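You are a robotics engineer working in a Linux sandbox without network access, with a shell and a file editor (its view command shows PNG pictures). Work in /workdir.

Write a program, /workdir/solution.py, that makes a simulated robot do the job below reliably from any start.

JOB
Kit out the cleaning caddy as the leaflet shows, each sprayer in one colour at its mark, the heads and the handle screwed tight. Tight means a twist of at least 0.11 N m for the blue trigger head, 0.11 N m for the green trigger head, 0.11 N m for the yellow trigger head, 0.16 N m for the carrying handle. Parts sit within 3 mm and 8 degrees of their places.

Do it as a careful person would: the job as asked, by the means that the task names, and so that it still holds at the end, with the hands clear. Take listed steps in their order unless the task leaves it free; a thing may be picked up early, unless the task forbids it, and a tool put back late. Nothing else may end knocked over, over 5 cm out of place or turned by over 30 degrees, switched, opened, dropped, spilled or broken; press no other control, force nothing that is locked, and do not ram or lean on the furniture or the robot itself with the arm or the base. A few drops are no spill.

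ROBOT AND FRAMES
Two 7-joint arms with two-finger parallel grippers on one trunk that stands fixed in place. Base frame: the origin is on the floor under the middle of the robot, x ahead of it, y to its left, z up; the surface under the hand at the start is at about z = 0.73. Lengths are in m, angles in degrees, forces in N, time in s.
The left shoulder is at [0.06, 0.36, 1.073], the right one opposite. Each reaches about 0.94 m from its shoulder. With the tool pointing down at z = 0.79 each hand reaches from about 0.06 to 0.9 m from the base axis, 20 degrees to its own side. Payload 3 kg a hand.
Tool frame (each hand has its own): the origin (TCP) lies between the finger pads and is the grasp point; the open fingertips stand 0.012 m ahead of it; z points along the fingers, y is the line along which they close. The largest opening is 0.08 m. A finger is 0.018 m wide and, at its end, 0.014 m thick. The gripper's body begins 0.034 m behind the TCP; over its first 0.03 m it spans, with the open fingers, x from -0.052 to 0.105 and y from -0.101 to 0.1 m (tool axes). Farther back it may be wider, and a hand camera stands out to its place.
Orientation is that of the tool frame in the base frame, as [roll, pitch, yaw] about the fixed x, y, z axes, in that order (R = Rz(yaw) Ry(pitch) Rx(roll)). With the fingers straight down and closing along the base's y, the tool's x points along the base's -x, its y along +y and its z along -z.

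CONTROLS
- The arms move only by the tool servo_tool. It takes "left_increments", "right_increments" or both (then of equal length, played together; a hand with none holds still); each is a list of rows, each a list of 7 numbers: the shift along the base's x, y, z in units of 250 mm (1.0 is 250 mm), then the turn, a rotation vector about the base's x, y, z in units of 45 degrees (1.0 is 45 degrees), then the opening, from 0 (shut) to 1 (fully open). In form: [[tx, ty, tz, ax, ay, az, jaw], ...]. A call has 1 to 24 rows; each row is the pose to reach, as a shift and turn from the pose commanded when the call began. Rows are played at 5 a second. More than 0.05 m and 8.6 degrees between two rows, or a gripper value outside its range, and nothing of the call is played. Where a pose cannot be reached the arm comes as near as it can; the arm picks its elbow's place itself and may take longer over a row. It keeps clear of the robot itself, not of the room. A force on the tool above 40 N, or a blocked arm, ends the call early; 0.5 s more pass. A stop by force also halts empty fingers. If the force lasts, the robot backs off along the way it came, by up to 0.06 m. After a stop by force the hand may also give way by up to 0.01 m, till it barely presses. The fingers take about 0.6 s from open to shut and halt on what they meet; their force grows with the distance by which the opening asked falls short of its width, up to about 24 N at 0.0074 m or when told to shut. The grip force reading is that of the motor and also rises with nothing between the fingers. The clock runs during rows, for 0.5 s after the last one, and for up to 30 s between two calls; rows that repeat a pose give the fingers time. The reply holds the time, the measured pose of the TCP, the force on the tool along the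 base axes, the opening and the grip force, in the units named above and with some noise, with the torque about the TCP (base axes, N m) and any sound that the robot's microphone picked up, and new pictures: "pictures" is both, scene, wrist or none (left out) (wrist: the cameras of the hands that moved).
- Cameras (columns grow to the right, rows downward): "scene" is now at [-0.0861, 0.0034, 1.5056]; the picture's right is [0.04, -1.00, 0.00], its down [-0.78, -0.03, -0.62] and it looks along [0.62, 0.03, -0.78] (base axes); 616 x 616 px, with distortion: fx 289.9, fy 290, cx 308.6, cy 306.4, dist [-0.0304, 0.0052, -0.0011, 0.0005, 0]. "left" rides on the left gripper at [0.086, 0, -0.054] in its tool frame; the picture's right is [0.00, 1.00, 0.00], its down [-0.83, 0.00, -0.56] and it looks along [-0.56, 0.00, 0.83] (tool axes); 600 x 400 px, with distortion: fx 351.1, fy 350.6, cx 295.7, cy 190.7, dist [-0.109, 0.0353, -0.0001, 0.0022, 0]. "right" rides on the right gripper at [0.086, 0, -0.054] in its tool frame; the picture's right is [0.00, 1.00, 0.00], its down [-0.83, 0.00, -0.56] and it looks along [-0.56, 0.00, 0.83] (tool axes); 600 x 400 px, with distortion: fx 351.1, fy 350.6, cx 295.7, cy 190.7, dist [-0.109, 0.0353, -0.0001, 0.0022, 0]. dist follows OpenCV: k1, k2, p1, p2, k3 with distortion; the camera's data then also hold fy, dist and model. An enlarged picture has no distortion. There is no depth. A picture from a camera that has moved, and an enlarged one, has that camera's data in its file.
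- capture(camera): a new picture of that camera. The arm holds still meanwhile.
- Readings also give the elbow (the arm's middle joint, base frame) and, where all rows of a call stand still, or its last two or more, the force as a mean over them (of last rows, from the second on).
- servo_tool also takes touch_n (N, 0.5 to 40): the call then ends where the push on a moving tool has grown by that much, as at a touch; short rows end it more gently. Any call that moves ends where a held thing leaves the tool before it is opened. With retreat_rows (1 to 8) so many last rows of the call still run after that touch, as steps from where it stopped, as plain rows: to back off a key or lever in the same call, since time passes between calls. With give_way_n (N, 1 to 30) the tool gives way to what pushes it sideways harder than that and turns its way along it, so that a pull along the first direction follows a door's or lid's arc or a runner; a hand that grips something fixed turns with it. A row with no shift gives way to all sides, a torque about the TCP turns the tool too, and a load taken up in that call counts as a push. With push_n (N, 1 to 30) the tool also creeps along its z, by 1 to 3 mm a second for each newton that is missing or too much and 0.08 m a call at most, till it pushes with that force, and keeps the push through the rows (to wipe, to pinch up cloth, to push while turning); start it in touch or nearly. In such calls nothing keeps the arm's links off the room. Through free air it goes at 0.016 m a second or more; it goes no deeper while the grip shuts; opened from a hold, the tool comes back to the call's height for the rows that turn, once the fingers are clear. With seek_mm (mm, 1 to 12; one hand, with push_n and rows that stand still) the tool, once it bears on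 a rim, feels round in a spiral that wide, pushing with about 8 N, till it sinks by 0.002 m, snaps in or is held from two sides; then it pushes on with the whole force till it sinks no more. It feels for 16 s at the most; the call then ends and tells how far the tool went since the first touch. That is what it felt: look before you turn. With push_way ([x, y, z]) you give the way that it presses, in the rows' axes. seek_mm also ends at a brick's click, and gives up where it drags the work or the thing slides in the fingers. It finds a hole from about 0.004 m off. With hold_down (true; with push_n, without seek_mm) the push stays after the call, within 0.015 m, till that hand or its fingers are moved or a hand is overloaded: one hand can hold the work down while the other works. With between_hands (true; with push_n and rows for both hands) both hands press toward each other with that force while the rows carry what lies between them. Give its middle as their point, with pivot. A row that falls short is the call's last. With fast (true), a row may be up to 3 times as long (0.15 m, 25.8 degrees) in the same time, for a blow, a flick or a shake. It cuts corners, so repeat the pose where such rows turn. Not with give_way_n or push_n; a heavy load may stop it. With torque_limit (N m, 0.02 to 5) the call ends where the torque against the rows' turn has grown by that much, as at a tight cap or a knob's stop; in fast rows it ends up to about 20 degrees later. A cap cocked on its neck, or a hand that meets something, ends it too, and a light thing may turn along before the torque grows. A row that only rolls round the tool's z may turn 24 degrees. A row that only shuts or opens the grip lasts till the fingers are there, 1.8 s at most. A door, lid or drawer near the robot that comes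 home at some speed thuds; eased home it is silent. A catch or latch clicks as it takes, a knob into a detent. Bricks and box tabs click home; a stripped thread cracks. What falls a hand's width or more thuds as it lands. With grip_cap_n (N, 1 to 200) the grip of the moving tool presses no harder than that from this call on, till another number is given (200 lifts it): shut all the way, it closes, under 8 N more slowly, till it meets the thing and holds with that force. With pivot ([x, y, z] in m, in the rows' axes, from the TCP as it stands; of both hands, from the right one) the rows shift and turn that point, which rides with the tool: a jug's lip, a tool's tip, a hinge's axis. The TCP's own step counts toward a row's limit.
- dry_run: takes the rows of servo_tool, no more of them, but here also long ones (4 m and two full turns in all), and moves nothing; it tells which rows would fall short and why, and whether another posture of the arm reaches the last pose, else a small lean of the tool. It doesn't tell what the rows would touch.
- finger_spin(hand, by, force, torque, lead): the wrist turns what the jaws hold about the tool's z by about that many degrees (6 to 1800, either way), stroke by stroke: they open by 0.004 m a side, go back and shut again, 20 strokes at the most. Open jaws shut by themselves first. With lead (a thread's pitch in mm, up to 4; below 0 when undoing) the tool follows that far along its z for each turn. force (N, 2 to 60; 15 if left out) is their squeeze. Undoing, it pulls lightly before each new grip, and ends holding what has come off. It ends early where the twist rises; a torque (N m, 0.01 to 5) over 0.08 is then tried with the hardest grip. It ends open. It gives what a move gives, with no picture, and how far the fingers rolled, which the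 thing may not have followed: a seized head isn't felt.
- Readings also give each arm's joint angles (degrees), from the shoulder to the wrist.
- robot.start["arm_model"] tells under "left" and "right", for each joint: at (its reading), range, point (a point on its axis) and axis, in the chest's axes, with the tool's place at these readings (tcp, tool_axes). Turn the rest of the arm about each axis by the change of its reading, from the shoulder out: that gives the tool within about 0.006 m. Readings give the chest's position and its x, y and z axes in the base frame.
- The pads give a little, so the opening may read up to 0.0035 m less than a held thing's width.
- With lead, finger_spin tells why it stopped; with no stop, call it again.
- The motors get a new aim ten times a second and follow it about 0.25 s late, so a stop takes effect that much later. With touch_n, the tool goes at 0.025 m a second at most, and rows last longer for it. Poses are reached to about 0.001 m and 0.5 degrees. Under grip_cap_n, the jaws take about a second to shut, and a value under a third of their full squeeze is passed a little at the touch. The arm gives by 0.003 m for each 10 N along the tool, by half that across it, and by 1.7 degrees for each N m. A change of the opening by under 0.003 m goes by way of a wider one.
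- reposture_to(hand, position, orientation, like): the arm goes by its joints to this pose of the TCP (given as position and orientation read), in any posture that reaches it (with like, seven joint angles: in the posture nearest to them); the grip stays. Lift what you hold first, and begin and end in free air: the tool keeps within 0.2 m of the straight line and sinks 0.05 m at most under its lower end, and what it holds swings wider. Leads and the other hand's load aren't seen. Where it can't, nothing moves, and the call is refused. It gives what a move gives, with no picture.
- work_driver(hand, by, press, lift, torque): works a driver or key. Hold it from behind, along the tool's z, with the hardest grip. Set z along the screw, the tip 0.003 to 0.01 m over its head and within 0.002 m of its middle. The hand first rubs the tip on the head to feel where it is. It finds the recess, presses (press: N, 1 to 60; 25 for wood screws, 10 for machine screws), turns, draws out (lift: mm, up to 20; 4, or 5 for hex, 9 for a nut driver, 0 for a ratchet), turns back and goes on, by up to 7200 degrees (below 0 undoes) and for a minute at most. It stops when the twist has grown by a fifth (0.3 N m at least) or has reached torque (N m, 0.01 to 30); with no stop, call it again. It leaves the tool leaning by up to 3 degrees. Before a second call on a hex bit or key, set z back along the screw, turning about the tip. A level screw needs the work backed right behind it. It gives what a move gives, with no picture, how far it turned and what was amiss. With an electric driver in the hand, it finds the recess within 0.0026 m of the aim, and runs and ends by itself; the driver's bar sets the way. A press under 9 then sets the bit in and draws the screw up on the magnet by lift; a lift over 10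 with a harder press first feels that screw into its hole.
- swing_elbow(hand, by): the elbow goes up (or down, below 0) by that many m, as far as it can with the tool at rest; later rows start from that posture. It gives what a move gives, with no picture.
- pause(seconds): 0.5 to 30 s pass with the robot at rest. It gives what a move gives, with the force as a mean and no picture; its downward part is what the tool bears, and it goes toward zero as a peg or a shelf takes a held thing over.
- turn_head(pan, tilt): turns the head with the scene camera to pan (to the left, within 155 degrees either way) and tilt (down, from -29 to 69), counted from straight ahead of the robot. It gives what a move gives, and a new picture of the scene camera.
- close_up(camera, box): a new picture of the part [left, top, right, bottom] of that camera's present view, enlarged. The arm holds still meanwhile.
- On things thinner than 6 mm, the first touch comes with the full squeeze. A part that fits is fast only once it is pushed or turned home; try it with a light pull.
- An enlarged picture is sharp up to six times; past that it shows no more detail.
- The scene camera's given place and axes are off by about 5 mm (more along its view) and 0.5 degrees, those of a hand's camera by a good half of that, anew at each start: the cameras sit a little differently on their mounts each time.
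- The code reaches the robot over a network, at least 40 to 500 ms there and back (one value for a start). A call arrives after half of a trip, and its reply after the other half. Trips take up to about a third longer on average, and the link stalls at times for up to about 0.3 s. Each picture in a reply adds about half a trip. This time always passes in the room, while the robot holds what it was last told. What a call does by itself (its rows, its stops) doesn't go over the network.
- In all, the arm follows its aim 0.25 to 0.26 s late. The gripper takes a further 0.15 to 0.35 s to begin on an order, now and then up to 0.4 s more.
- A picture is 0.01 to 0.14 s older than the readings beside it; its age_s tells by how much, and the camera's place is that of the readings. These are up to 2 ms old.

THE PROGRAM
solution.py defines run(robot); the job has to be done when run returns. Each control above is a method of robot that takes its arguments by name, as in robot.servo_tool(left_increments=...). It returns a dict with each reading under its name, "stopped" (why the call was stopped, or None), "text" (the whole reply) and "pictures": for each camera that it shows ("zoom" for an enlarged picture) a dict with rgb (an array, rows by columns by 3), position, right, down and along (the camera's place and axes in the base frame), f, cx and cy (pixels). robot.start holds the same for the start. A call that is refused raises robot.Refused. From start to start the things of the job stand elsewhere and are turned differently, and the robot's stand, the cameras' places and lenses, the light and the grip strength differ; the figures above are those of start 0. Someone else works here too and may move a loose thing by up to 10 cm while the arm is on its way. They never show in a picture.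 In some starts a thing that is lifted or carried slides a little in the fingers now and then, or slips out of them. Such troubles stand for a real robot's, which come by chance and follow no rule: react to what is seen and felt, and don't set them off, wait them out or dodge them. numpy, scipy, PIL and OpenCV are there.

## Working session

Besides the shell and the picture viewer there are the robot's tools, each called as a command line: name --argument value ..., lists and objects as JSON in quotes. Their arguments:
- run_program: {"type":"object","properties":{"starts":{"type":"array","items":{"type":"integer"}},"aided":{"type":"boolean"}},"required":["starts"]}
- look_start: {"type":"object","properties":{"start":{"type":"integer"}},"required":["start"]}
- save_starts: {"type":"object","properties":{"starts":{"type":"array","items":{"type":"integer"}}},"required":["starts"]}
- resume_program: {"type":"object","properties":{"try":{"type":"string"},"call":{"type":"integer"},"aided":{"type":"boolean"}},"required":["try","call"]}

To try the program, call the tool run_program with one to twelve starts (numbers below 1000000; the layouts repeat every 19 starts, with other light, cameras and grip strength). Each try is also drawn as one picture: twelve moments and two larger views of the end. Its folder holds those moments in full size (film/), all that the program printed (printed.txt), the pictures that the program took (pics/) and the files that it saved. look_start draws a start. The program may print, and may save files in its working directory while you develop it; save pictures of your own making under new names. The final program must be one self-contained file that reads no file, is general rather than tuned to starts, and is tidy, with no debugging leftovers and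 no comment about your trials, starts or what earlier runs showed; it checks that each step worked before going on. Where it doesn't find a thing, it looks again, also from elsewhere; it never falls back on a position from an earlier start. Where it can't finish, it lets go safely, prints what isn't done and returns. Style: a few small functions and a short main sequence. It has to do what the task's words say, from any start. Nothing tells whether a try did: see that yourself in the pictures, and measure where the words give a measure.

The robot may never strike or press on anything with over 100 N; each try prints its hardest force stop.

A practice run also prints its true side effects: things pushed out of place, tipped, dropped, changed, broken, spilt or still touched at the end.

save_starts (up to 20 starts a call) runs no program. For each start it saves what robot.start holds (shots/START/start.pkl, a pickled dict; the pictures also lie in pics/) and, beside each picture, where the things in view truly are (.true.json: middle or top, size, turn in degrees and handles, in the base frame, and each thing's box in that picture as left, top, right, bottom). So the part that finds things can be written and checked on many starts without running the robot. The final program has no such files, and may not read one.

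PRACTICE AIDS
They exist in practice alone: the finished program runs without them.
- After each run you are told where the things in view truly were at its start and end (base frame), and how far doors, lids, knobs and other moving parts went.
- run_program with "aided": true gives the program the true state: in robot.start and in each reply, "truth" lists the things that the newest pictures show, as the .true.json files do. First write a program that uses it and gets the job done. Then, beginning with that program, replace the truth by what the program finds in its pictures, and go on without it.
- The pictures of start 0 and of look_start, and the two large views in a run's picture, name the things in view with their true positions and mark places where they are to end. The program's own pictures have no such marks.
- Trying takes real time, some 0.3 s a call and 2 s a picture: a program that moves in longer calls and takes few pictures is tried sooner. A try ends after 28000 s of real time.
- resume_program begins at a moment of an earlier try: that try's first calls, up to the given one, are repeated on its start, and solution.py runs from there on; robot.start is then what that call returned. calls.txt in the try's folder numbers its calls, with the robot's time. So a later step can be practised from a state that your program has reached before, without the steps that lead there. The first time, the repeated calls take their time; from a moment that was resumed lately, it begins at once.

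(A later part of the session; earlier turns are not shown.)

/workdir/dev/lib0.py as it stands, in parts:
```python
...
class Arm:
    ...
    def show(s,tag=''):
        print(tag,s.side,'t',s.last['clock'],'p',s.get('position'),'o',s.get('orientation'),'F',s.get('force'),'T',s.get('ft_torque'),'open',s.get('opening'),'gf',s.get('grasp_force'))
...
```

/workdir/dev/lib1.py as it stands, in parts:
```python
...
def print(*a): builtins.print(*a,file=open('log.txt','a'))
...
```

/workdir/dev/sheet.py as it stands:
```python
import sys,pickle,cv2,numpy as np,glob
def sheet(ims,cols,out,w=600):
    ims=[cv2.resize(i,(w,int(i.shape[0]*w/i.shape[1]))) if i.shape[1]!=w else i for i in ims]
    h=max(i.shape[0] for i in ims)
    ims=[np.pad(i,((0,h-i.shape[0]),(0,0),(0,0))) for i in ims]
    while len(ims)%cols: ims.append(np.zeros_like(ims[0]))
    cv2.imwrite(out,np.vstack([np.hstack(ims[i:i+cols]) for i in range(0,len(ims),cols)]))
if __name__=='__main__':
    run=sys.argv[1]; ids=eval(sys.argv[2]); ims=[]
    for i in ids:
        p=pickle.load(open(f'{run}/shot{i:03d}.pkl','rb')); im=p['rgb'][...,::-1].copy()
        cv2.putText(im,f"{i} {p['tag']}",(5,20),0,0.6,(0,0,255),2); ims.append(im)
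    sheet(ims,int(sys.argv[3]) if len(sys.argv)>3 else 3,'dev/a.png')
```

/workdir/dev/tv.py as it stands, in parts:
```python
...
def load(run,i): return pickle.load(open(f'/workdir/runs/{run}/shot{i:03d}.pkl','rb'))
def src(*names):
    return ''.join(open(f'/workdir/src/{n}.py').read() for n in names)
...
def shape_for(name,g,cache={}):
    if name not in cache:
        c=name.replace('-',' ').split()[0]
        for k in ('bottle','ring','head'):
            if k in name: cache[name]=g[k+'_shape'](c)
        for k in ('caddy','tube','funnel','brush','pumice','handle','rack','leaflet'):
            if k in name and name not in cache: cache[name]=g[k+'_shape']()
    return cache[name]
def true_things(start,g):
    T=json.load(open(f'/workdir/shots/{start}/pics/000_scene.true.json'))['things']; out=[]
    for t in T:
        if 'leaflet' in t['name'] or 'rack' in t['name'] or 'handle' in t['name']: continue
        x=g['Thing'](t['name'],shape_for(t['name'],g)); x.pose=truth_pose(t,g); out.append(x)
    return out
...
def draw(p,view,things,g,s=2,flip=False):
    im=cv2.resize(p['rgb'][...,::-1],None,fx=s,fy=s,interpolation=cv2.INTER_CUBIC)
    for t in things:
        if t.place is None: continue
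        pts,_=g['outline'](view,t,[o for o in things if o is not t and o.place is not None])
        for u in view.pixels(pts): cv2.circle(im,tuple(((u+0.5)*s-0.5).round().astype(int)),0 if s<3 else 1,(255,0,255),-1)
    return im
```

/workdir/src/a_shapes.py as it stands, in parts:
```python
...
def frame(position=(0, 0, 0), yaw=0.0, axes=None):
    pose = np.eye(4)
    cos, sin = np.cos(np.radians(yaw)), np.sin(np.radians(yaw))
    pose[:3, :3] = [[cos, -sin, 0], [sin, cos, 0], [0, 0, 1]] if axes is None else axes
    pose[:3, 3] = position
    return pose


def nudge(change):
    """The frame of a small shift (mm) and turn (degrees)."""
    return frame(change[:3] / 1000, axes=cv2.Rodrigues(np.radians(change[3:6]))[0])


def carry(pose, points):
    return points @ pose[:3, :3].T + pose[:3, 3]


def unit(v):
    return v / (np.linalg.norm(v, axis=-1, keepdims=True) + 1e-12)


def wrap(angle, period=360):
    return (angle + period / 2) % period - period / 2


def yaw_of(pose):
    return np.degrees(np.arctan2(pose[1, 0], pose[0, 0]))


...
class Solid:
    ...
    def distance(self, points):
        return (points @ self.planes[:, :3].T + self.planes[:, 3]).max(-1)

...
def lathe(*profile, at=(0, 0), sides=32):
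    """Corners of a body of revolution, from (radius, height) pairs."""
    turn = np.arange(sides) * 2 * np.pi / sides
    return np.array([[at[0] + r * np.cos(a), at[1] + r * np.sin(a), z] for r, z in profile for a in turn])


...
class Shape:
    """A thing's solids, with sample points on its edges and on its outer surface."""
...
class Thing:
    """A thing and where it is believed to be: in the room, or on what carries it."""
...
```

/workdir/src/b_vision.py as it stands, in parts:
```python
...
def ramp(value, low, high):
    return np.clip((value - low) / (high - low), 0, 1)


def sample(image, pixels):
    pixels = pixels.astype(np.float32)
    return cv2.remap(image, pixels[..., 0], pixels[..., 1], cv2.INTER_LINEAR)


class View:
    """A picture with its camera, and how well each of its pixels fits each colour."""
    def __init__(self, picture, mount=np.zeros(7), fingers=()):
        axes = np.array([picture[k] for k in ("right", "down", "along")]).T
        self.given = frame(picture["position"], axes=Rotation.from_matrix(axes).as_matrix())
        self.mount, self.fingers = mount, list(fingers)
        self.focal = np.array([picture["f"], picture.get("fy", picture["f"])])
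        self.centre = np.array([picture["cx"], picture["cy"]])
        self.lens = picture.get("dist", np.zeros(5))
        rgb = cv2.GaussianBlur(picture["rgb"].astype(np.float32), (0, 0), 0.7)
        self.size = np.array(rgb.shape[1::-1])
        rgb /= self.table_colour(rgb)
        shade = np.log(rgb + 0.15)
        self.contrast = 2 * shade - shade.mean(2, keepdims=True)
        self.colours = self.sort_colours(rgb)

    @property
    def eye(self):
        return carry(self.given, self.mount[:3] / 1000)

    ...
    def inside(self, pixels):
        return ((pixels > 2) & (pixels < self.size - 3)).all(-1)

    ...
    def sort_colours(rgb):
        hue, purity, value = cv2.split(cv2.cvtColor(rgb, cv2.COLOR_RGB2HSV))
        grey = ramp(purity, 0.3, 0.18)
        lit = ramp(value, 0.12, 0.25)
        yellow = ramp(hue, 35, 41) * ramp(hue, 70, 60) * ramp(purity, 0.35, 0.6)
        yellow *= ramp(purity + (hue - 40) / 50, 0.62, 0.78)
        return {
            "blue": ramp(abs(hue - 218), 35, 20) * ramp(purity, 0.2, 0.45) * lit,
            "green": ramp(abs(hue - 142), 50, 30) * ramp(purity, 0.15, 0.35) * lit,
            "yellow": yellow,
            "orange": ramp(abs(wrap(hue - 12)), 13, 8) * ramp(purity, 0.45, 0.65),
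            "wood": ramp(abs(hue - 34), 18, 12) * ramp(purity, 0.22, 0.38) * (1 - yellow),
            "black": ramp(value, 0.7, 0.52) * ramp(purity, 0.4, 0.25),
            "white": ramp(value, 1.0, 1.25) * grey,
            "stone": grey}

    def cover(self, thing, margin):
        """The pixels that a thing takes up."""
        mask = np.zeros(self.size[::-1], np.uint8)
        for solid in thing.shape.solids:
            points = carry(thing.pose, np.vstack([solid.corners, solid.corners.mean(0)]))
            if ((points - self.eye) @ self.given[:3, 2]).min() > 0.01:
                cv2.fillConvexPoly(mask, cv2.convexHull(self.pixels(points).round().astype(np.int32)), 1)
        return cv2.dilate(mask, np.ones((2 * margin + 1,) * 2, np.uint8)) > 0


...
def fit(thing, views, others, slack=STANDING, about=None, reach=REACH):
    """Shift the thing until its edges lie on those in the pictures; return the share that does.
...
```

View /workdir/dev/a.png

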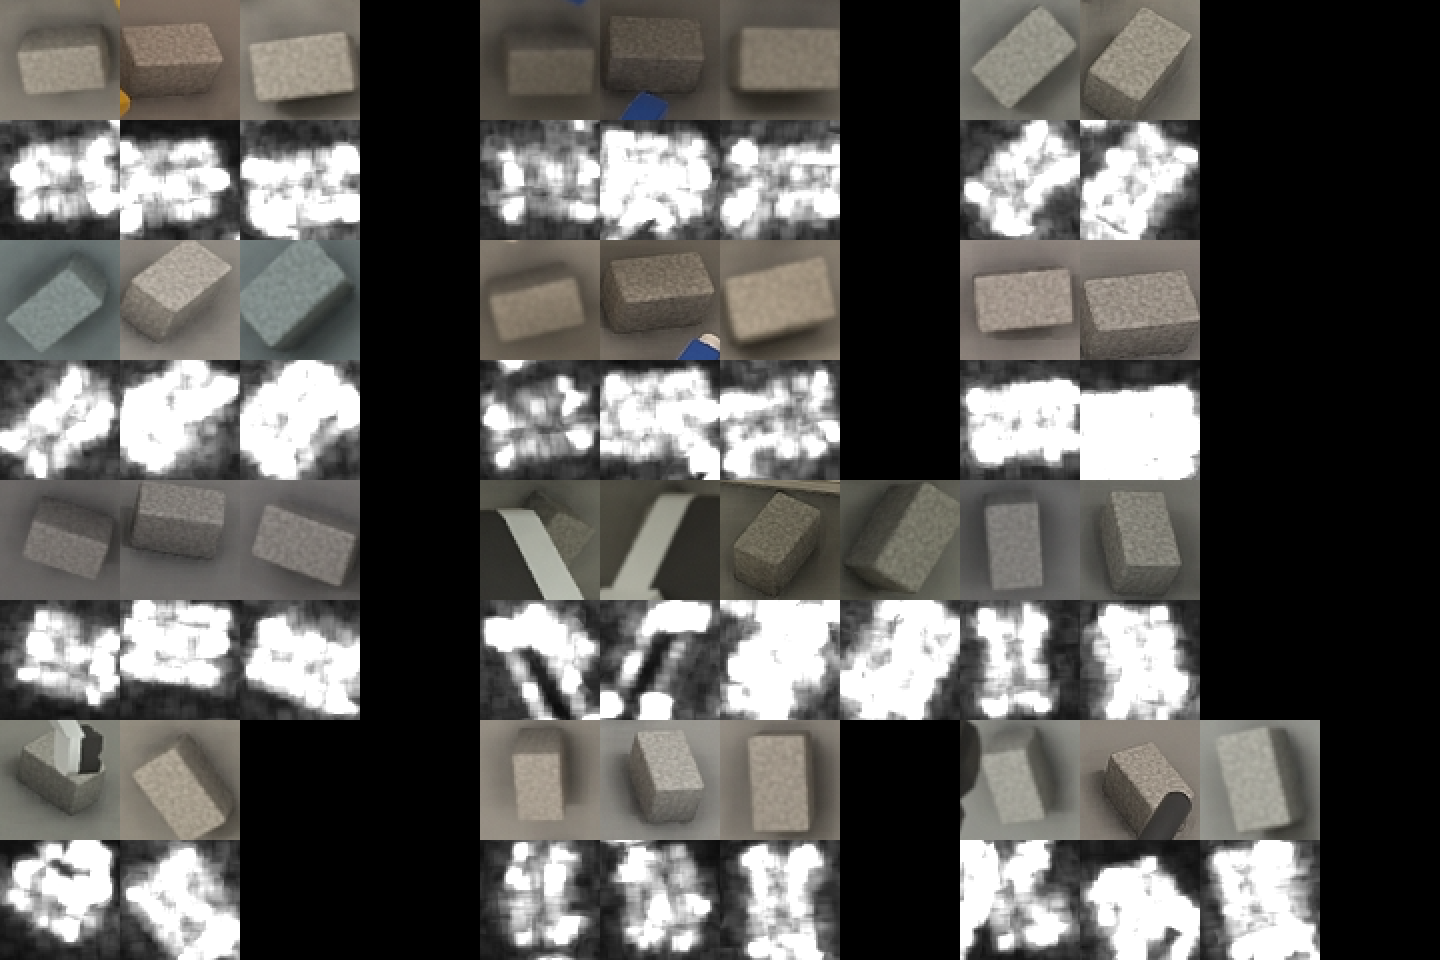

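```bash
cd /workdir && python3 - <<'E'
s=open('src/b_vision.py').read()
a=s.index('        grey = ramp(purity, 0.3, 0.18)'); b=s.index('    def cover(')
s=s[:a]+'''        grey, lit = ramp(purity, 0.3, 0.18), ramp(value, 0.12, 0.25)
        speckle = np.sqrt(abs(cv2.cornerMinEigenVal(np.log(rgb.mean(2) + 0.1), 7))) + 1e-6
        return {
            "blue": ramp(abs(hue - 218), 35, 20) * ramp(purity, 0.25, 0.45) * lit,
            "green": ramp(abs(hue - 142), 50, 30) * ramp(purity, 0.15, 0.35) * lit,
            "yellow": ramp(abs(hue - 49), 12, 9) * ramp(purity, 0.25, 0.45) * lit,
            "orange": ramp(abs(hue - 14), 11, 8) * ramp(purity, 0.4, 0.6),
            "wood": ramp(abs(hue - 31.5), 10, 7) * ramp(purity, 0.22, 0.38),
            "black": ramp(value, 0.7, 0.52) * ramp(purity, 0.4, 0.25),
            "white": ramp(value, 1.1, 1.3) * grey,
            "stone": ramp(speckle / np.median(speckle), 1.5, 3) * grey * ramp(abs(value - 0.9), 0.6, 0.45)}

'''+s[b:]
s=s.replace('''        self.colours = self.sort_colours(rgb)
''','''        self.colours = self.sort_colours(rgb)
''')
s+='''

def evidence(view, thing, others):
    """Per colour of the thing, a map from -1 (another colour) to 1; 0 where other things show."""
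    free = np.ones(view.size[::-1], bool)
    for other in [*others, *view.fingers]:
        free &= ~view.cover(other, 3)
    return {c: (2 * view.colours[c] - 1) * free for c in thing.shape.skin if c}


def likeness(thing, view, maps, poses):
    """How well the picture's colours fit the thing at each of these poses."""
    main = thing.shape.solids[0].colour
    axes, places = poses[:, :3, :3].transpose(0, 2, 1), poses[:, None, :3, 3]
    total = 0
    for colour, image in maps.items():
        skin = thing.shape.skin[colour]
        skin = skin[::len(skin) // (70 if colour == main else 12) + 1]
        points = skin[:, 0] @ axes + places
        facing = np.maximum(((skin[:, 1] @ axes) * unit(view.eye - points)).sum(2), 0)
        share = 1 if len(maps) == 1 else 0.65 if colour == main else 0.35 / (len(maps) - 1)
        total += share * (facing * sample(image, view.pixels(points))).sum(1) / (facing.sum(1) + len(skin) / 20)
    around = lathe((1.1 * thing.shape.radius + 0.006, thing.shape.skin[main][:, 0, 2].mean()), sides=12)
    return total - np.maximum(sample(maps[main], view.pixels(around @ axes + places)), 0).mean(1)


def upright_poses(rows):
    """Poses on the table from rows of x, y and yaw."""
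    poses = np.tile(frame((0, 0, TABLE)), (len(rows), 1, 1))
    poses[:, :3, :3] = Rotation.from_euler("z", rows[:, 2:], degrees=True).as_matrix()
    poses[:, :2, 3] = rows[:, :2]
    return poses


def search(thing, views, others, area):
    """Seek the thing, standing on the table within area (x and y limits); return how sure that is."""
    shape, main = thing.shape, thing.shape.solids[0].colour
    step = np.clip(shape.radius / 5, 0.004, 0.025)
    turn = np.degrees(step / shape.radius) if shape.period else 0
    spots = box(np.arange(*area[0], step), np.arange(*area[1], step), [TABLE + shape.skin[main][:, 0, 2].mean()])
    maps, likely, seen = [evidence(view, thing, others) for view in views], False, []
    for view, image in zip(views, maps):
        pixels = view.pixels(spots)
        width = int(0.03 * view.focal[0] / (view.eye[2] - TABLE)) * 2 + 1
        near = cv2.blur(np.maximum(image[main], 0), (width, width))
        column, row = np.clip(pixels, 0, view.size - 1).astype(int).T
        likely = np.maximum(likely, near[row, column] * view.inside(pixels))
    spots = spots[np.argsort(-likely)[:min(900, np.sum(likely > 0.03))], :2]
    if not len(spots):
        return 0.0

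    def best(rows, count):
        score = np.zeros(len(rows))
        for view, image in zip(views, maps):
            middle = view.pixels(np.c_[rows[:, :2], np.full(len(rows), TABLE)])
            shows = np.flatnonzero((abs(middle - view.size / 2) < 0.7 * view.size).all(1))
            if len(shows):
                score[shows] += likeness(thing, view, image, upright_poses(rows[shows]))
        order = np.argsort(-score)[:count]
        return rows[order], score[order]

    yaws = np.arange(0, shape.period, turn) if turn else [0]
    rows, _ = best(np.array([(*spot, yaw) for spot in spots for yaw in yaws]), 30)
    for scale in (1 / 2, 1 / 5):
        closer = np.unique(box(*[(-1, 0, 1)] * 3) * [step, step, turn], axis=0) * scale
        rows, score = best((rows[:, None] + closer).reshape(-1, 3), 30)
    thing.carrier, thing.place = None, upright_poses(rows)[0]
    return score[0]
'''
open('src/b_vision.py','w').write(s)
E
cat > dev/t_search.py <<'E'
import sys; sys.path.insert(0,'dev')
from tv import *
exec(src('a_shapes','b_vision')); g=globals()
import sheet
def finger_things(p,gap=0.08):
    out=[]
    for sg in (-1,1):
        t=Thing('finger',FING); t.pose=frame(p['tcp'],axes=p['R'])@frame((0,sg*gap/2,0),0 if sg>0 else 180); out.append(t)
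    return out
FING=Shape((None,box((-9.5,9.5),(0,15),(12,-9))),(None,np.vstack([box((-9.5,9.5),(4,15),[-9]),box((-11,11),(14,27),(-24,-45))])))
names=['leaflet','caddy','rack','handle']+[c+k for k in('-banded bottle',' trigger head') for c in COLOURS]+['funnel','brush']+[c+' neck ring' for c in COLOURS]+['pumice']
ims=[]
for s in eval(sys.argv[1]):
    P=[load(f'011_start{s}',i) for i in (2,3,6,7)]
    V=[View(p,fingers=finger_things(p)) for p in P]
    T=true_things(s,g); found=[]; out=[]; t0=time.process_time()
    for n in names:
        t=Thing(n,shape_for(n,g)); sc=search(t,V,found,((0.18,1.1),(-0.7,0.7)))
        if t.place is None: out.append(f'{n}:NONE'); continue
        q=fit(t,V,found,reach=(12,8,5,3,2)); found.append(t)
        tr=[x for x in T if n in x.name]
        e=''
        if tr:
            d=np.linalg.norm((t.pose-tr[0].pose)[:3,3])*1000; a=wrap(yaw_of(t.pose)-yaw_of(tr[0].pose),t.shape.period) if t.shape.period else 0
            e=f' {d:.0f}mm {a:.0f}d'+(' !!!!' if d>10 or abs(a)>6 else '')
        out.append(f'{n[:1]+n.split()[-1][:4]} {sc:.1f}/{q:.2f}{e}')
    print(s,round(time.process_time()-t0,1),'|'.join(out))
    ims+=[draw(p,v,found,g,1) for p,v in zip(P[2:],V[2:])]
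sheet.sheet(ims,4,'dev/a.png',480)
E
python3 dev/t_search.py "range(12)"
```

```text
0 4.5 lleaf 0.4/0.12|ccadd 2.2/0.42 1mm -0d|rrack 1.2/0.68|hhand 1.2/0.55|bbott 0.6/0.52 1mm -15d !!!!|gbott 0.7/0.52 1mm -3d|ybott 0.6/0.64 1mm -3d|bhead 0.8/0.83 1mm -1d|ghead 0.9/0.54 2mm 0d|yhead 1.2/0.53 2mm 2d|ffunn 1.0/0.51 1mm 0d|bbrus 1.4/0.71 0mm 0d|bring 0.8/0.60 1mm 0d|gring 0.7/0.78 1mm 0d|yring 1.4/0.62 2mm 0d|ppumi 1.4/0.35 4mm -1d
1 4.2 lleaf 0.6/0.37|ccadd 1.9/0.42 1mm 0d|rrack 1.4/0.30|hhand 1.1/0.43|bbott 0.6/0.58 3mm -7d !!!!|gbott 0.1/0.12 700mm -42d !!!!|ybott 0.3/0.21 415mm 33d !!!!|bhead 1.5/0.62 1mm -2d|ghead 0.5/0.91 0mm 1d|yhead 0.1/0.18 252mm -121d !!!!|ffunn 1.2/0.61 1mm 0d|bbrus 1.6/0.69 1mm 0d|bring 0.8/0.80 4mm 0d|gring 0.7/0.80 3mm 0d|yring 1.2/0.65 3mm 0d|ppumi 1.6/0.63 2mm 2d
2 4.7 lleaf 0.3/0.30|ccadd 1.8/0.47 3mm 0d|rrack 1.4/0.29|hhand 1.2/0.71|bbott 0.3/0.23 482mm -28d !!!!|gbott 0.2/0.23 707mm 19d !!!!|ybott 0.7/0.39 4mm -20d !!!!|bhead 0.5/0.28 456mm 153d !!!!|ghead 0.2/0.30 17mm 22d !!!!|yhead 0.7/0.70 3mm 0d|ffunn 0.6/0.60 1mm 0d|bbrus 0.9/0.83 6mm 0d|bring 0.8/0.80 2mm 0d|gring 0.6/0.95 3mm 0d|yring 1.4/0.70 3mm 0d|ppumi 0.8/0.61 3mm 0d
3 3.9 lleaf 0.5/0.32|ccadd 1.6/0.45 4mm -0d|rrack 1.4/0.80|hhand 1.4/0.42|bbott 1.0/0.61 4mm 0d|gbott 0.3/0.66 4mm -1d|ybott 0.4/0.61 4mm 0d|bhead 0.7/0.90 5mm 0d|ghead 0.8/0.75 4mm -1d|yhead 0.7/0.74 4mm 0d|ffunn 1.0/0.47 3mm 0d|bbrus 1.3/0.50 4mm 0d|bring 0.7/0.96 3mm 0d|gring 0.8/0.94 4mm 0d|yring 0.8/0.73 4mm 0d|ppumi 1.2/0.46 5mm 3d
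4 5.8 lleaf 0.5/0.17|ccadd 1.7/0.42 2mm 0d|rrack 1.2/0.36|hhand 1.3/0.59|bbott 0.6/0.50 5mm 3d|gbott 0.3/0.70 5mm 8d !!!!|ybott 0.3/0.30 570mm -6d !!!!|bhead 0.7/0.81 6mm -0d|ghead 0.7/0.77 5mm -0d|yhead -0.1/0.38 615mm -123d !!!!|ffunn 0.7/0.63 6mm 0d|bbrus 1.5/0.80 5mm 0d|bring -0.1/0.41 676mm 0d !!!!|gring 0.9/0.39 7mm 0d|yring 1.3/0.60 4mm 0d|ppumi 1.4/0.57 5mm 1d
5 4.0 lleaf 0.4/0.33|ccadd 2.3/0.73 1mm -0d|rrack 1.1/0.88|hhand 1.1/0.92|bbott 0.0/0.17 632mm 27d !!!!|gbott 0.2/0.67 2mm 4d|ybott 0.7/0.58 2mm 3d|bhead 0.4/0.86 3mm -1d|ghead 0.6/0.76 3mm -0d|yhead 0.7/0.75 2mm -1d|ffunn 1.0/0.63 2mm 0d|bbrus 0.9/0.86 3mm 0d|bring 0.8/1.00 2mm 0d|gring 1.4/0.91 2mm 0d|yring 0.8/0.85 2mm 0d|ppumi 1.4/0.27 342mm -84d !!!!
6 5.1 lleaf 0.5/0.37|ccadd 1.5/0.39 16mm -0d !!!!|rrack 1.3/0.46|hhand 0.7/0.27|bbott 0.6/0.35 3mm -37d !!!!|gbott 0.2/0.36 628mm -3d !!!!|ybott 1.1/0.47 1mm 5d|bhead 0.2/0.00 27mm 112d !!!!|ghead -0.2/0.32 711mm -41d !!!!|yhead 0.1/0.15 617mm -49d !!!!|ffunn 1.0/0.68 4mm 0d|bbrus 1.6/0.63 3mm 0d|bring 1.3/0.75 4mm 0d|gring -0.2/0.29 55mm 0d !!!!|yring 0.5/0.89 3mm 0d|ppumi 1.3/0.40 7mm -0d
7 4.6 lleaf 0.5/0.13|ccadd 2.1/0.45 4mm -0d|rrack 1.3/0.74|hhand 0.9/0.58|bbott 0.2/0.61 4mm 4d|gbott 0.8/0.55 3mm -3d|ybott 0.1/0.23 411mm 42d !!!!|bhead 0.7/0.95 3mm 1d|ghead 0.7/0.94 4mm 0d|yhead 0.2/0.19 456mm 40d !!!!|ffunn 1.2/0.77 2mm 0d|bbrus 1.7/0.64 4mm 0d|bring 0.8/0.74 2mm 0d|gring 1.2/0.82 3mm 0d|yring 0.8/0.73 3mm 0d|ppumi 1.3/0.39 3mm -7d !!!!
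8 4.4 lleaf 0.5/0.17|ccadd 1.7/0.78 5mm -0d|rrack 1.3/0.44|hhand 1.3/0.49|bbott 0.4/0.75 3mm 1d|gbott 0.4/0.62 3mm -2d|ybott 0.5/0.26 353mm -41d !!!!|bhead 0.9/0.68 5mm -2d|ghead 0.7/0.74 6mm -1d|yhead -0.0/0.43 377mm 102d !!!!|ffunn 0.6/0.66 4mm 0d|bbrus 0.8/0.79 6mm 0d|bring 0.8/0.98 4mm 0d|gring 0.7/0.61 7mm 0d|yellow neck ring:NONE|ppumi 1.3/0.57 10mm -1d
9 4.6 lleaf 0.3/0.40|ccadd 2.2/0.66 3mm -0d|rrack 1.3/0.23|hhand 1.1/0.40|bbott 0.4/0.72 0mm 5d|gbott 0.0/0.23 691mm -12d !!!!|ybott 0.7/0.45 5mm 2d|bhead 0.8/0.85 3mm 0d|ghead 0.1/0.33 521mm 57d !!!!|yhead 0.7/0.94 2mm 1d|ffunn 1.3/0.58 3mm 0d|bbrus 1.7/0.73 3mm 0d|bring 0.9/0.79 1mm 0d|gring 1.3/0.77 1mm 0d|yring 1.5/0.58 2mm 0d|ppumi 0.7/0.33 5mm 20d !!!!
10 5.1 lleaf 0.3/0.10|ccadd 2.0/0.53 1mm 0d|rrack 1.4/0.17|hhand 0.7/0.24|bbott 0.8/0.55 1mm 1d|gbott 0.5/0.67 1mm 4d|ybott 1.1/0.71 3mm -0d|bhead 1.0/0.68 5mm -0d|ghead 0.8/0.69 1mm -0d|yhead 1.1/0.45 2mm 2d|ffunn 0.9/0.49 1mm 0d|bbrus 0.9/0.70 4mm 0d|bring 1.5/0.90 4mm 0d|gring 0.3/0.68 3mm 0d|yring 1.4/0.75 3mm 0d|ppumi 1.3/0.36 1mm -5d
11 3.7 lleaf 0.4/0.22|ccadd 1.8/0.76 3mm -0d|rrack 1.2/0.36|hhand 0.9/0.73|bbott 0.4/0.68 4mm -5d|gbott 0.2/0.28 641mm 20d !!!!|ybott 0.9/0.70 3mm 3d|bhead 0.7/0.76 2mm -1d|ghead -0.2/0.28 616mm -3d !!!!|yhead 0.6/0.52 5mm -6d|ffunn 0.4/0.69 3mm 0d|bbrus 0.9/0.87 3mm 0d|bring 0.8/1.00 4mm 0d|gring 0.9/0.83 2mm 0d|yring 0.7/0.60 1mm 0d|ppumi 1.2/0.50 3mm 0d
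```

```bash
cd /workdir && cat > src/c_arm.py <<'E'


# ---------------------------------------------------------------- the arms
# An aim is (x, y, z, yaw, lean): the fingers point down, turned by yaw about the vertical and
# leaning about the line along which they close, the camera's side rising with the lean.

FINGER = Shape((None, box((-9.5, 9.5), (0, 14.5), (12, -9))),
               (None, np.vstack([box((-9.5, 9.5), (4, 14.5), [-9]), box((-11, 11), (14, 27), (-24, -45))])))
HAND = Shape((None, np.vstack([box((-21, 21), (-102, 102), [-34]), box((-32, 32), (-104, 104), (-100, -250))])),
             (None, box((-53, 0), (-18, 18), (-44, -250))),
             (None, [[x, y, z] for x, z in ((72, -62), (95, -48), (109, -68), (30, -88), (30, -250), (109, -250))
                     for y in (-14, 14)]),
             (None, lathe((46, -105), (46, -300), sides=12)))
CAMERA, SIGHT = np.array([0.086, 0, -0.054]), np.array([-0.56, 0, 0.83])
UPPER_ARM, FOREARM, WRIST_BACK, WRIST_ASIDE, WRIST_SIZE = 0.327, 0.393, 0.207, 0.088, 0.075


def tool_frame(aim):
    lean = cv2.Rodrigues(np.radians([0.0, aim[4], 0.0]))[0]
    return frame(aim[:3], aim[3]) @ frame(axes=lean * [-1, 1, -1])


def aim_of(pose, near_yaw):
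    yaw = np.degrees(np.arctan2(-pose[0, 1], pose[1, 1]))
    return np.r_[pose[:3, 3], near_yaw + wrap(yaw - near_yaw), np.degrees(np.arctan2(pose[2, 0], -pose[2, 2]))]


def raised(aim, by):
    return aim + [0, 0, by, 0, 0]


def backed(aim, height):
    """The aim drawn back along the fingers up to this height."""
    along = tool_frame(aim)[:3, 2]
    return aim + np.r_[along / along[2] * max(height - aim[2], 0), 0, 0]


def sighting(target, distance, yaw, lean):
    """The aim from which the hand's camera has the target in the middle of its picture."""
    axes = tool_frame([0, 0, 0, yaw, lean])[:3, :3]
    return np.r_[target - axes @ (CAMERA + distance * SIGHT), yaw, lean]


def across(v, axis):
    return unit(v - (v @ axis) * axis)


class Arm:
    """One arm: its readings, its moves and its camera."""

    def __init__(self, robot, side):
        self.robot, self.side, self.reply = robot, side, robot.start
        model = robot.start["arm_model"][side]
        self.shoulder = np.array(robot.start["chest position"]) + model["point"][1]
        self.outwards = np.sign(self.shoulder[1])
        way = -np.sign(np.dot(model["axis"][6], model["tool_axes"][2]))
        self.roll_range = np.sort(way * np.array(model["range"][6]))
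        self.sent, self.aim = self.pose, aim_of(self.pose, 0)
        self.opening, self.held, self.mount = 0.08, None, np.zeros(7)

    def read(self, name):
        return np.array(self.reply[f"{self.side}_{name}"])

    @property
    def pose(self):
        axes = Rotation.from_euler("xyz", self.read("orientation"), degrees=True).as_matrix()
        return frame(self.read("position"), axes=axes)

    def bearing(self, point):
        return np.degrees(np.arctan2(*(point[:2] - self.shoulder[:2])[::-1]))

    def posture(self, aim):
        """The wrist's place with the elbow up, and how hard the aim is to reach (inf: out of reach)."""
        axes = tool_frame(aim)[:3, :3]
        flange = aim[:3] - WRIST_BACK * axes[:, 2]
        aside = across((self.shoulder - flange) * [1, 1, 0], axes[:, 2])
        for _ in range(3):
            wrist = flange + WRIST_ASIDE * aside
            span, out = np.linalg.norm(wrist - self.shoulder), unit(wrist - self.shoulder)
            dip = np.arccos(np.clip((FOREARM ** 2 + span ** 2 - UPPER_ARM ** 2) / (2 * FOREARM * span), -1, 1)) + 0.21
            forearm = np.cos(dip) * out - np.sin(dip) * across(UP, out)
            aside = across(-forearm, axes[:, 2])
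        plain = aim[3] - self.bearing(wrist)
        roll = plain + wrap(np.degrees(np.arctan2(aside @ axes[:, 1], aside @ axes[:, 0])) - plain)
        bend = np.degrees(np.arccos(forearm @ axes[:, 2]))
        room = np.array([(0.71 - span) / 0.05, (span - 0.225) / 0.06, (bend - 15) / 15, (165 - bend) / 20,
                         (roll - self.roll_range[0] - 10) / 20, (self.roll_range[1] - 10 - roll) / 20,
                         (aim[1] * self.outwards + 0.3) / 0.15, (aside @ (self.shoulder - flange)) / 0.05])
        return wrist, np.inf if room.min() < 0 else 3 * np.sum(np.maximum(1 - room, 0) ** 2)

    def gaps(self, aim, opening, cloud):
        """How far each piece of the hand, the wrist and the fingers stay from the table and the cloud."""
        tool, (wrist, _) = tool_frame(aim), self.posture(aim)
        cloud = cloud[np.linalg.norm(cloud - carry(tool, -0.08 * UP), axis=1) < 0.27]
        local = carry(np.linalg.inv(tool), cloud)
        gaps = [min(s.distance(local).min(initial=1), carry(tool, s.corners)[:, 2].min() - TABLE) for s in HAND.solids]
        gaps.append(min(np.linalg.norm(cloud - wrist, axis=1).min(initial=1), wrist[2] - TABLE) - WRIST_SIZE)
        local = local[cloud[:, 2] > aim[2] - tip_depth(aim[4])]
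        local[:, 1] = abs(local[:, 1]) - opening / 2
        return np.array(gaps + [min(s.distance(local).min(initial=1) for s in FINGER.solids)])

    def fingers(self):
        pair = [Thing("finger", FINGER), Thing("finger", FINGER)]
        for finger, yaw in zip(pair, (0, 180)):
            finger.pose = self.pose @ frame(yaw=yaw) @ frame((0, self.read("opening") / 2, 0))
        return pair

    def view(self):
        """The picture of the hand's camera that came with the last move, else a new one."""
        if self.side not in self.reply.get("pictures", {}):
            self.reply = self.robot.capture(camera=self.side)
        return View(self.reply["pictures"][self.side], self.mount, self.fingers())

    def stretch(self, aim, step=0.04, turn=7.5):
        """Rows from the present aim to this one, each with the opening; the aim moves along."""
        change = aim - self.aim
        if not change[[0, 1, 2, 4]].any() and aim[4] == 0 and turn == 7.5:
            turn = 22.5
        count = int(np.ceil(max(np.linalg.norm(change[:3]) / step, np.hypot(*change[3:]) / turn, 1) - 1e-6))
        rows = [np.r_[self.aim + change * (i + 1) / count, self.opening] for i in range(count)]
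        self.aim = np.array(aim, float)
        return rows

    def play(self, rows, look=False, **options):
        """Run the rows; return why they were stopped, if they were."""
        rows = rows + rows[-1:] * look
        while rows:
            table, previous = [], np.zeros(3)
            for row in rows[:24]:
                turn = Rotation.from_matrix(tool_frame(row)[:3, :3] @ self.sent[:3, :3].T).as_rotvec(degrees=True)
                turn = min(turn, turn - 360 * unit(turn), key=lambda v: np.linalg.norm(v - previous))
                if table and np.linalg.norm(turn - previous) > 8.5 and np.linalg.norm((turn - previous)[:2]) > 0.5:
                    break
                table.append([*((row[:3] - self.sent[:3, 3]) / 0.25), *(turn / 45), row[5] / 0.08])
                previous = turn
            done, rows = rows[:len(table)], rows[len(table):]
            self.reply = self.robot.servo_tool(**{f"{self.side}_increments": np.array(table).tolist()},
                                               pictures="wrist" if look and not rows else "none", **options)
            stopped = self.follow(done, options)
            if stopped:
                return stopped
        return None

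    def follow(self, rows, options):
        """Keep track of the pose that the arm is commanded to, after these rows."""
        stopped, pose = self.reply["stopped"], self.pose
        self.sent = tool_frame(rows[-1])
        miss = pose[:3, 3] - self.sent[:3, 3]
        twist = Rotation.from_matrix(pose[:3, :3] @ self.sent[:3, :3].T).as_rotvec(degrees=True)
        felt = "row's line" in (stopped or "") or (not stopped and "push_n" in options and "seek_mm" not in options)
        if felt:
            self.sent[:3, 3] += miss if np.linalg.norm(miss[:2]) > 0.004 else miss * UP
            self.aim = np.r_[self.sent[:3, 3], rows[-1][3:5]]
        elif stopped or "seek_mm" in options or np.linalg.norm(miss) > 0.007 or np.linalg.norm(twist) > 4:
            self.sent = pose
            self.aim = min((aim_of(pose, row[3]) for row in rows[-1:]), key=len)
            self.aim[3] = self.roll_yaw()
            stopped = stopped or (None if "seek_mm" in options else "the arm fell short")
        elif not options:
            self.sent = frame(self.sent[:3, 3] + miss / 4, axes=nudge(np.r_[0, 0, 0, twist / 4])[:3, :3] @ self.sent[:3, :3])
        return stopped

    def roll_yaw(self):
        """The measured yaw, counted on from the wrist's own angle."""
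        roll = self.read("joint angles")[6] * self.outwards
        return aim_of(self.pose, roll + self.bearing(self.read("position")))[3]

    def move(self, *aims, opening=None, look=False, step=0.04, **options):
        if opening is not None:
            self.opening = opening
        rows = []
        for aim in aims:
            rows += rows[-1:] + self.stretch(aim, step)
        return self.play(rows, look, **options)

    def jaws(self, opening):
        """Set the opening with the arm at rest; return the width reached."""
        self.move(self.aim, opening=opening)
        return float(self.read("opening"))


def tip_depth(lean):
    """How far the fingertips reach below the grasp point."""
    return 0.012 * np.cos(np.radians(lean)) + 0.009 * abs(np.sin(np.radians(lean)))
E
grep -h "^stopped\|STOP" runs/0*/log.txt runs/0*/printed.txt 2>/dev/null | sed 's/[0-9.]\+/N/g' | sort | uniq -c | cut -c1-330; grep -h ">>" runs/0*/log.txt runs/0*/printed.txt | sed 's/[0-9.]\+/N/g' | sort | uniq -c | cut -c1-400; python3 -c "
import pickle;s=pickle.load(open('shots/0/start.pkl','rb'));m=s['arm_model']['right'];print(m['range'],m['axis'][6],m['tool_axes'])"
```

```text
      2 STOP stopped in row N (left hand): it sank and bears again, or is held from two sides; the commanded pose is now the measured one
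      6 STOP stopped in row N (left hand): the force on the tool changed by as much as was asked; the commanded pose now lies on the row's line, as far along as the tool got
      1 STOP stopped in row N (left hand): the force on the tool passed its limit at N N (the readings are from after the stop); the commanded pose is now the measured one
      1 STOP stopped in row N (left hand): the held thing left the tool; the commanded pose is now the measured one
      1 STOP stopped in row N (right hand): the force on the tool changed by as much as was asked; the commanded pose now lies on the row's line, as far along as the tool got
      2 STOP stopped in row N (right hand): the force on the tool passed its limit at N N (the readings are from after the stop); the commanded pose is now the measured one
      1 stopped in row N (right hand): the force on the tool passed its limit at N N (the readings are from after the stop); the commanded pose is now the measured one
      2 stopped in row N (right hand): the torque grew by the amount asked; the commanded pose is now the measured one
      5    >> ["stopped in row N (left hand): the force on the tool changed by as much as was asked; the commanded pose now lies on the row's line, as far along as the tool got"]
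      1    >> ['stopped in row N (left hand): the held thing left the tool; the commanded pose is now the measured one']
      1    >> ['stops so far: N, the hardest at N N', 'stopped in row N (left hand): the force on the tool passed its limit at N N (the readings are from after the stop); the commanded pose is now the measured one']
     11    >> ['stops so far: N, the hardest at N N']
      1    >> ['the left tool went since the first touch: [-N, N, N]']
      1    >> ['the left tool went since the first touch: [N, -N, N]']
      2    >> ['the left tool went since the first touch: [N, N, -N]']
      1    >> ['the right tool went since the first touch: [N, N, -N]']
[[-164.0, 164.0], [-99.0, 99.0], [-164.0, 164.0], [6.0, 174.0], [-164.0, 164.0], [-33.0, 179.0], [-209.0, 119.0]] [0.0003, -0.0001, -1.0] [[-1.0, 0.0005, -0.0003], [0.0005, 1.0, -0.0001], [0.0003, -0.0001, -1.0]]
```

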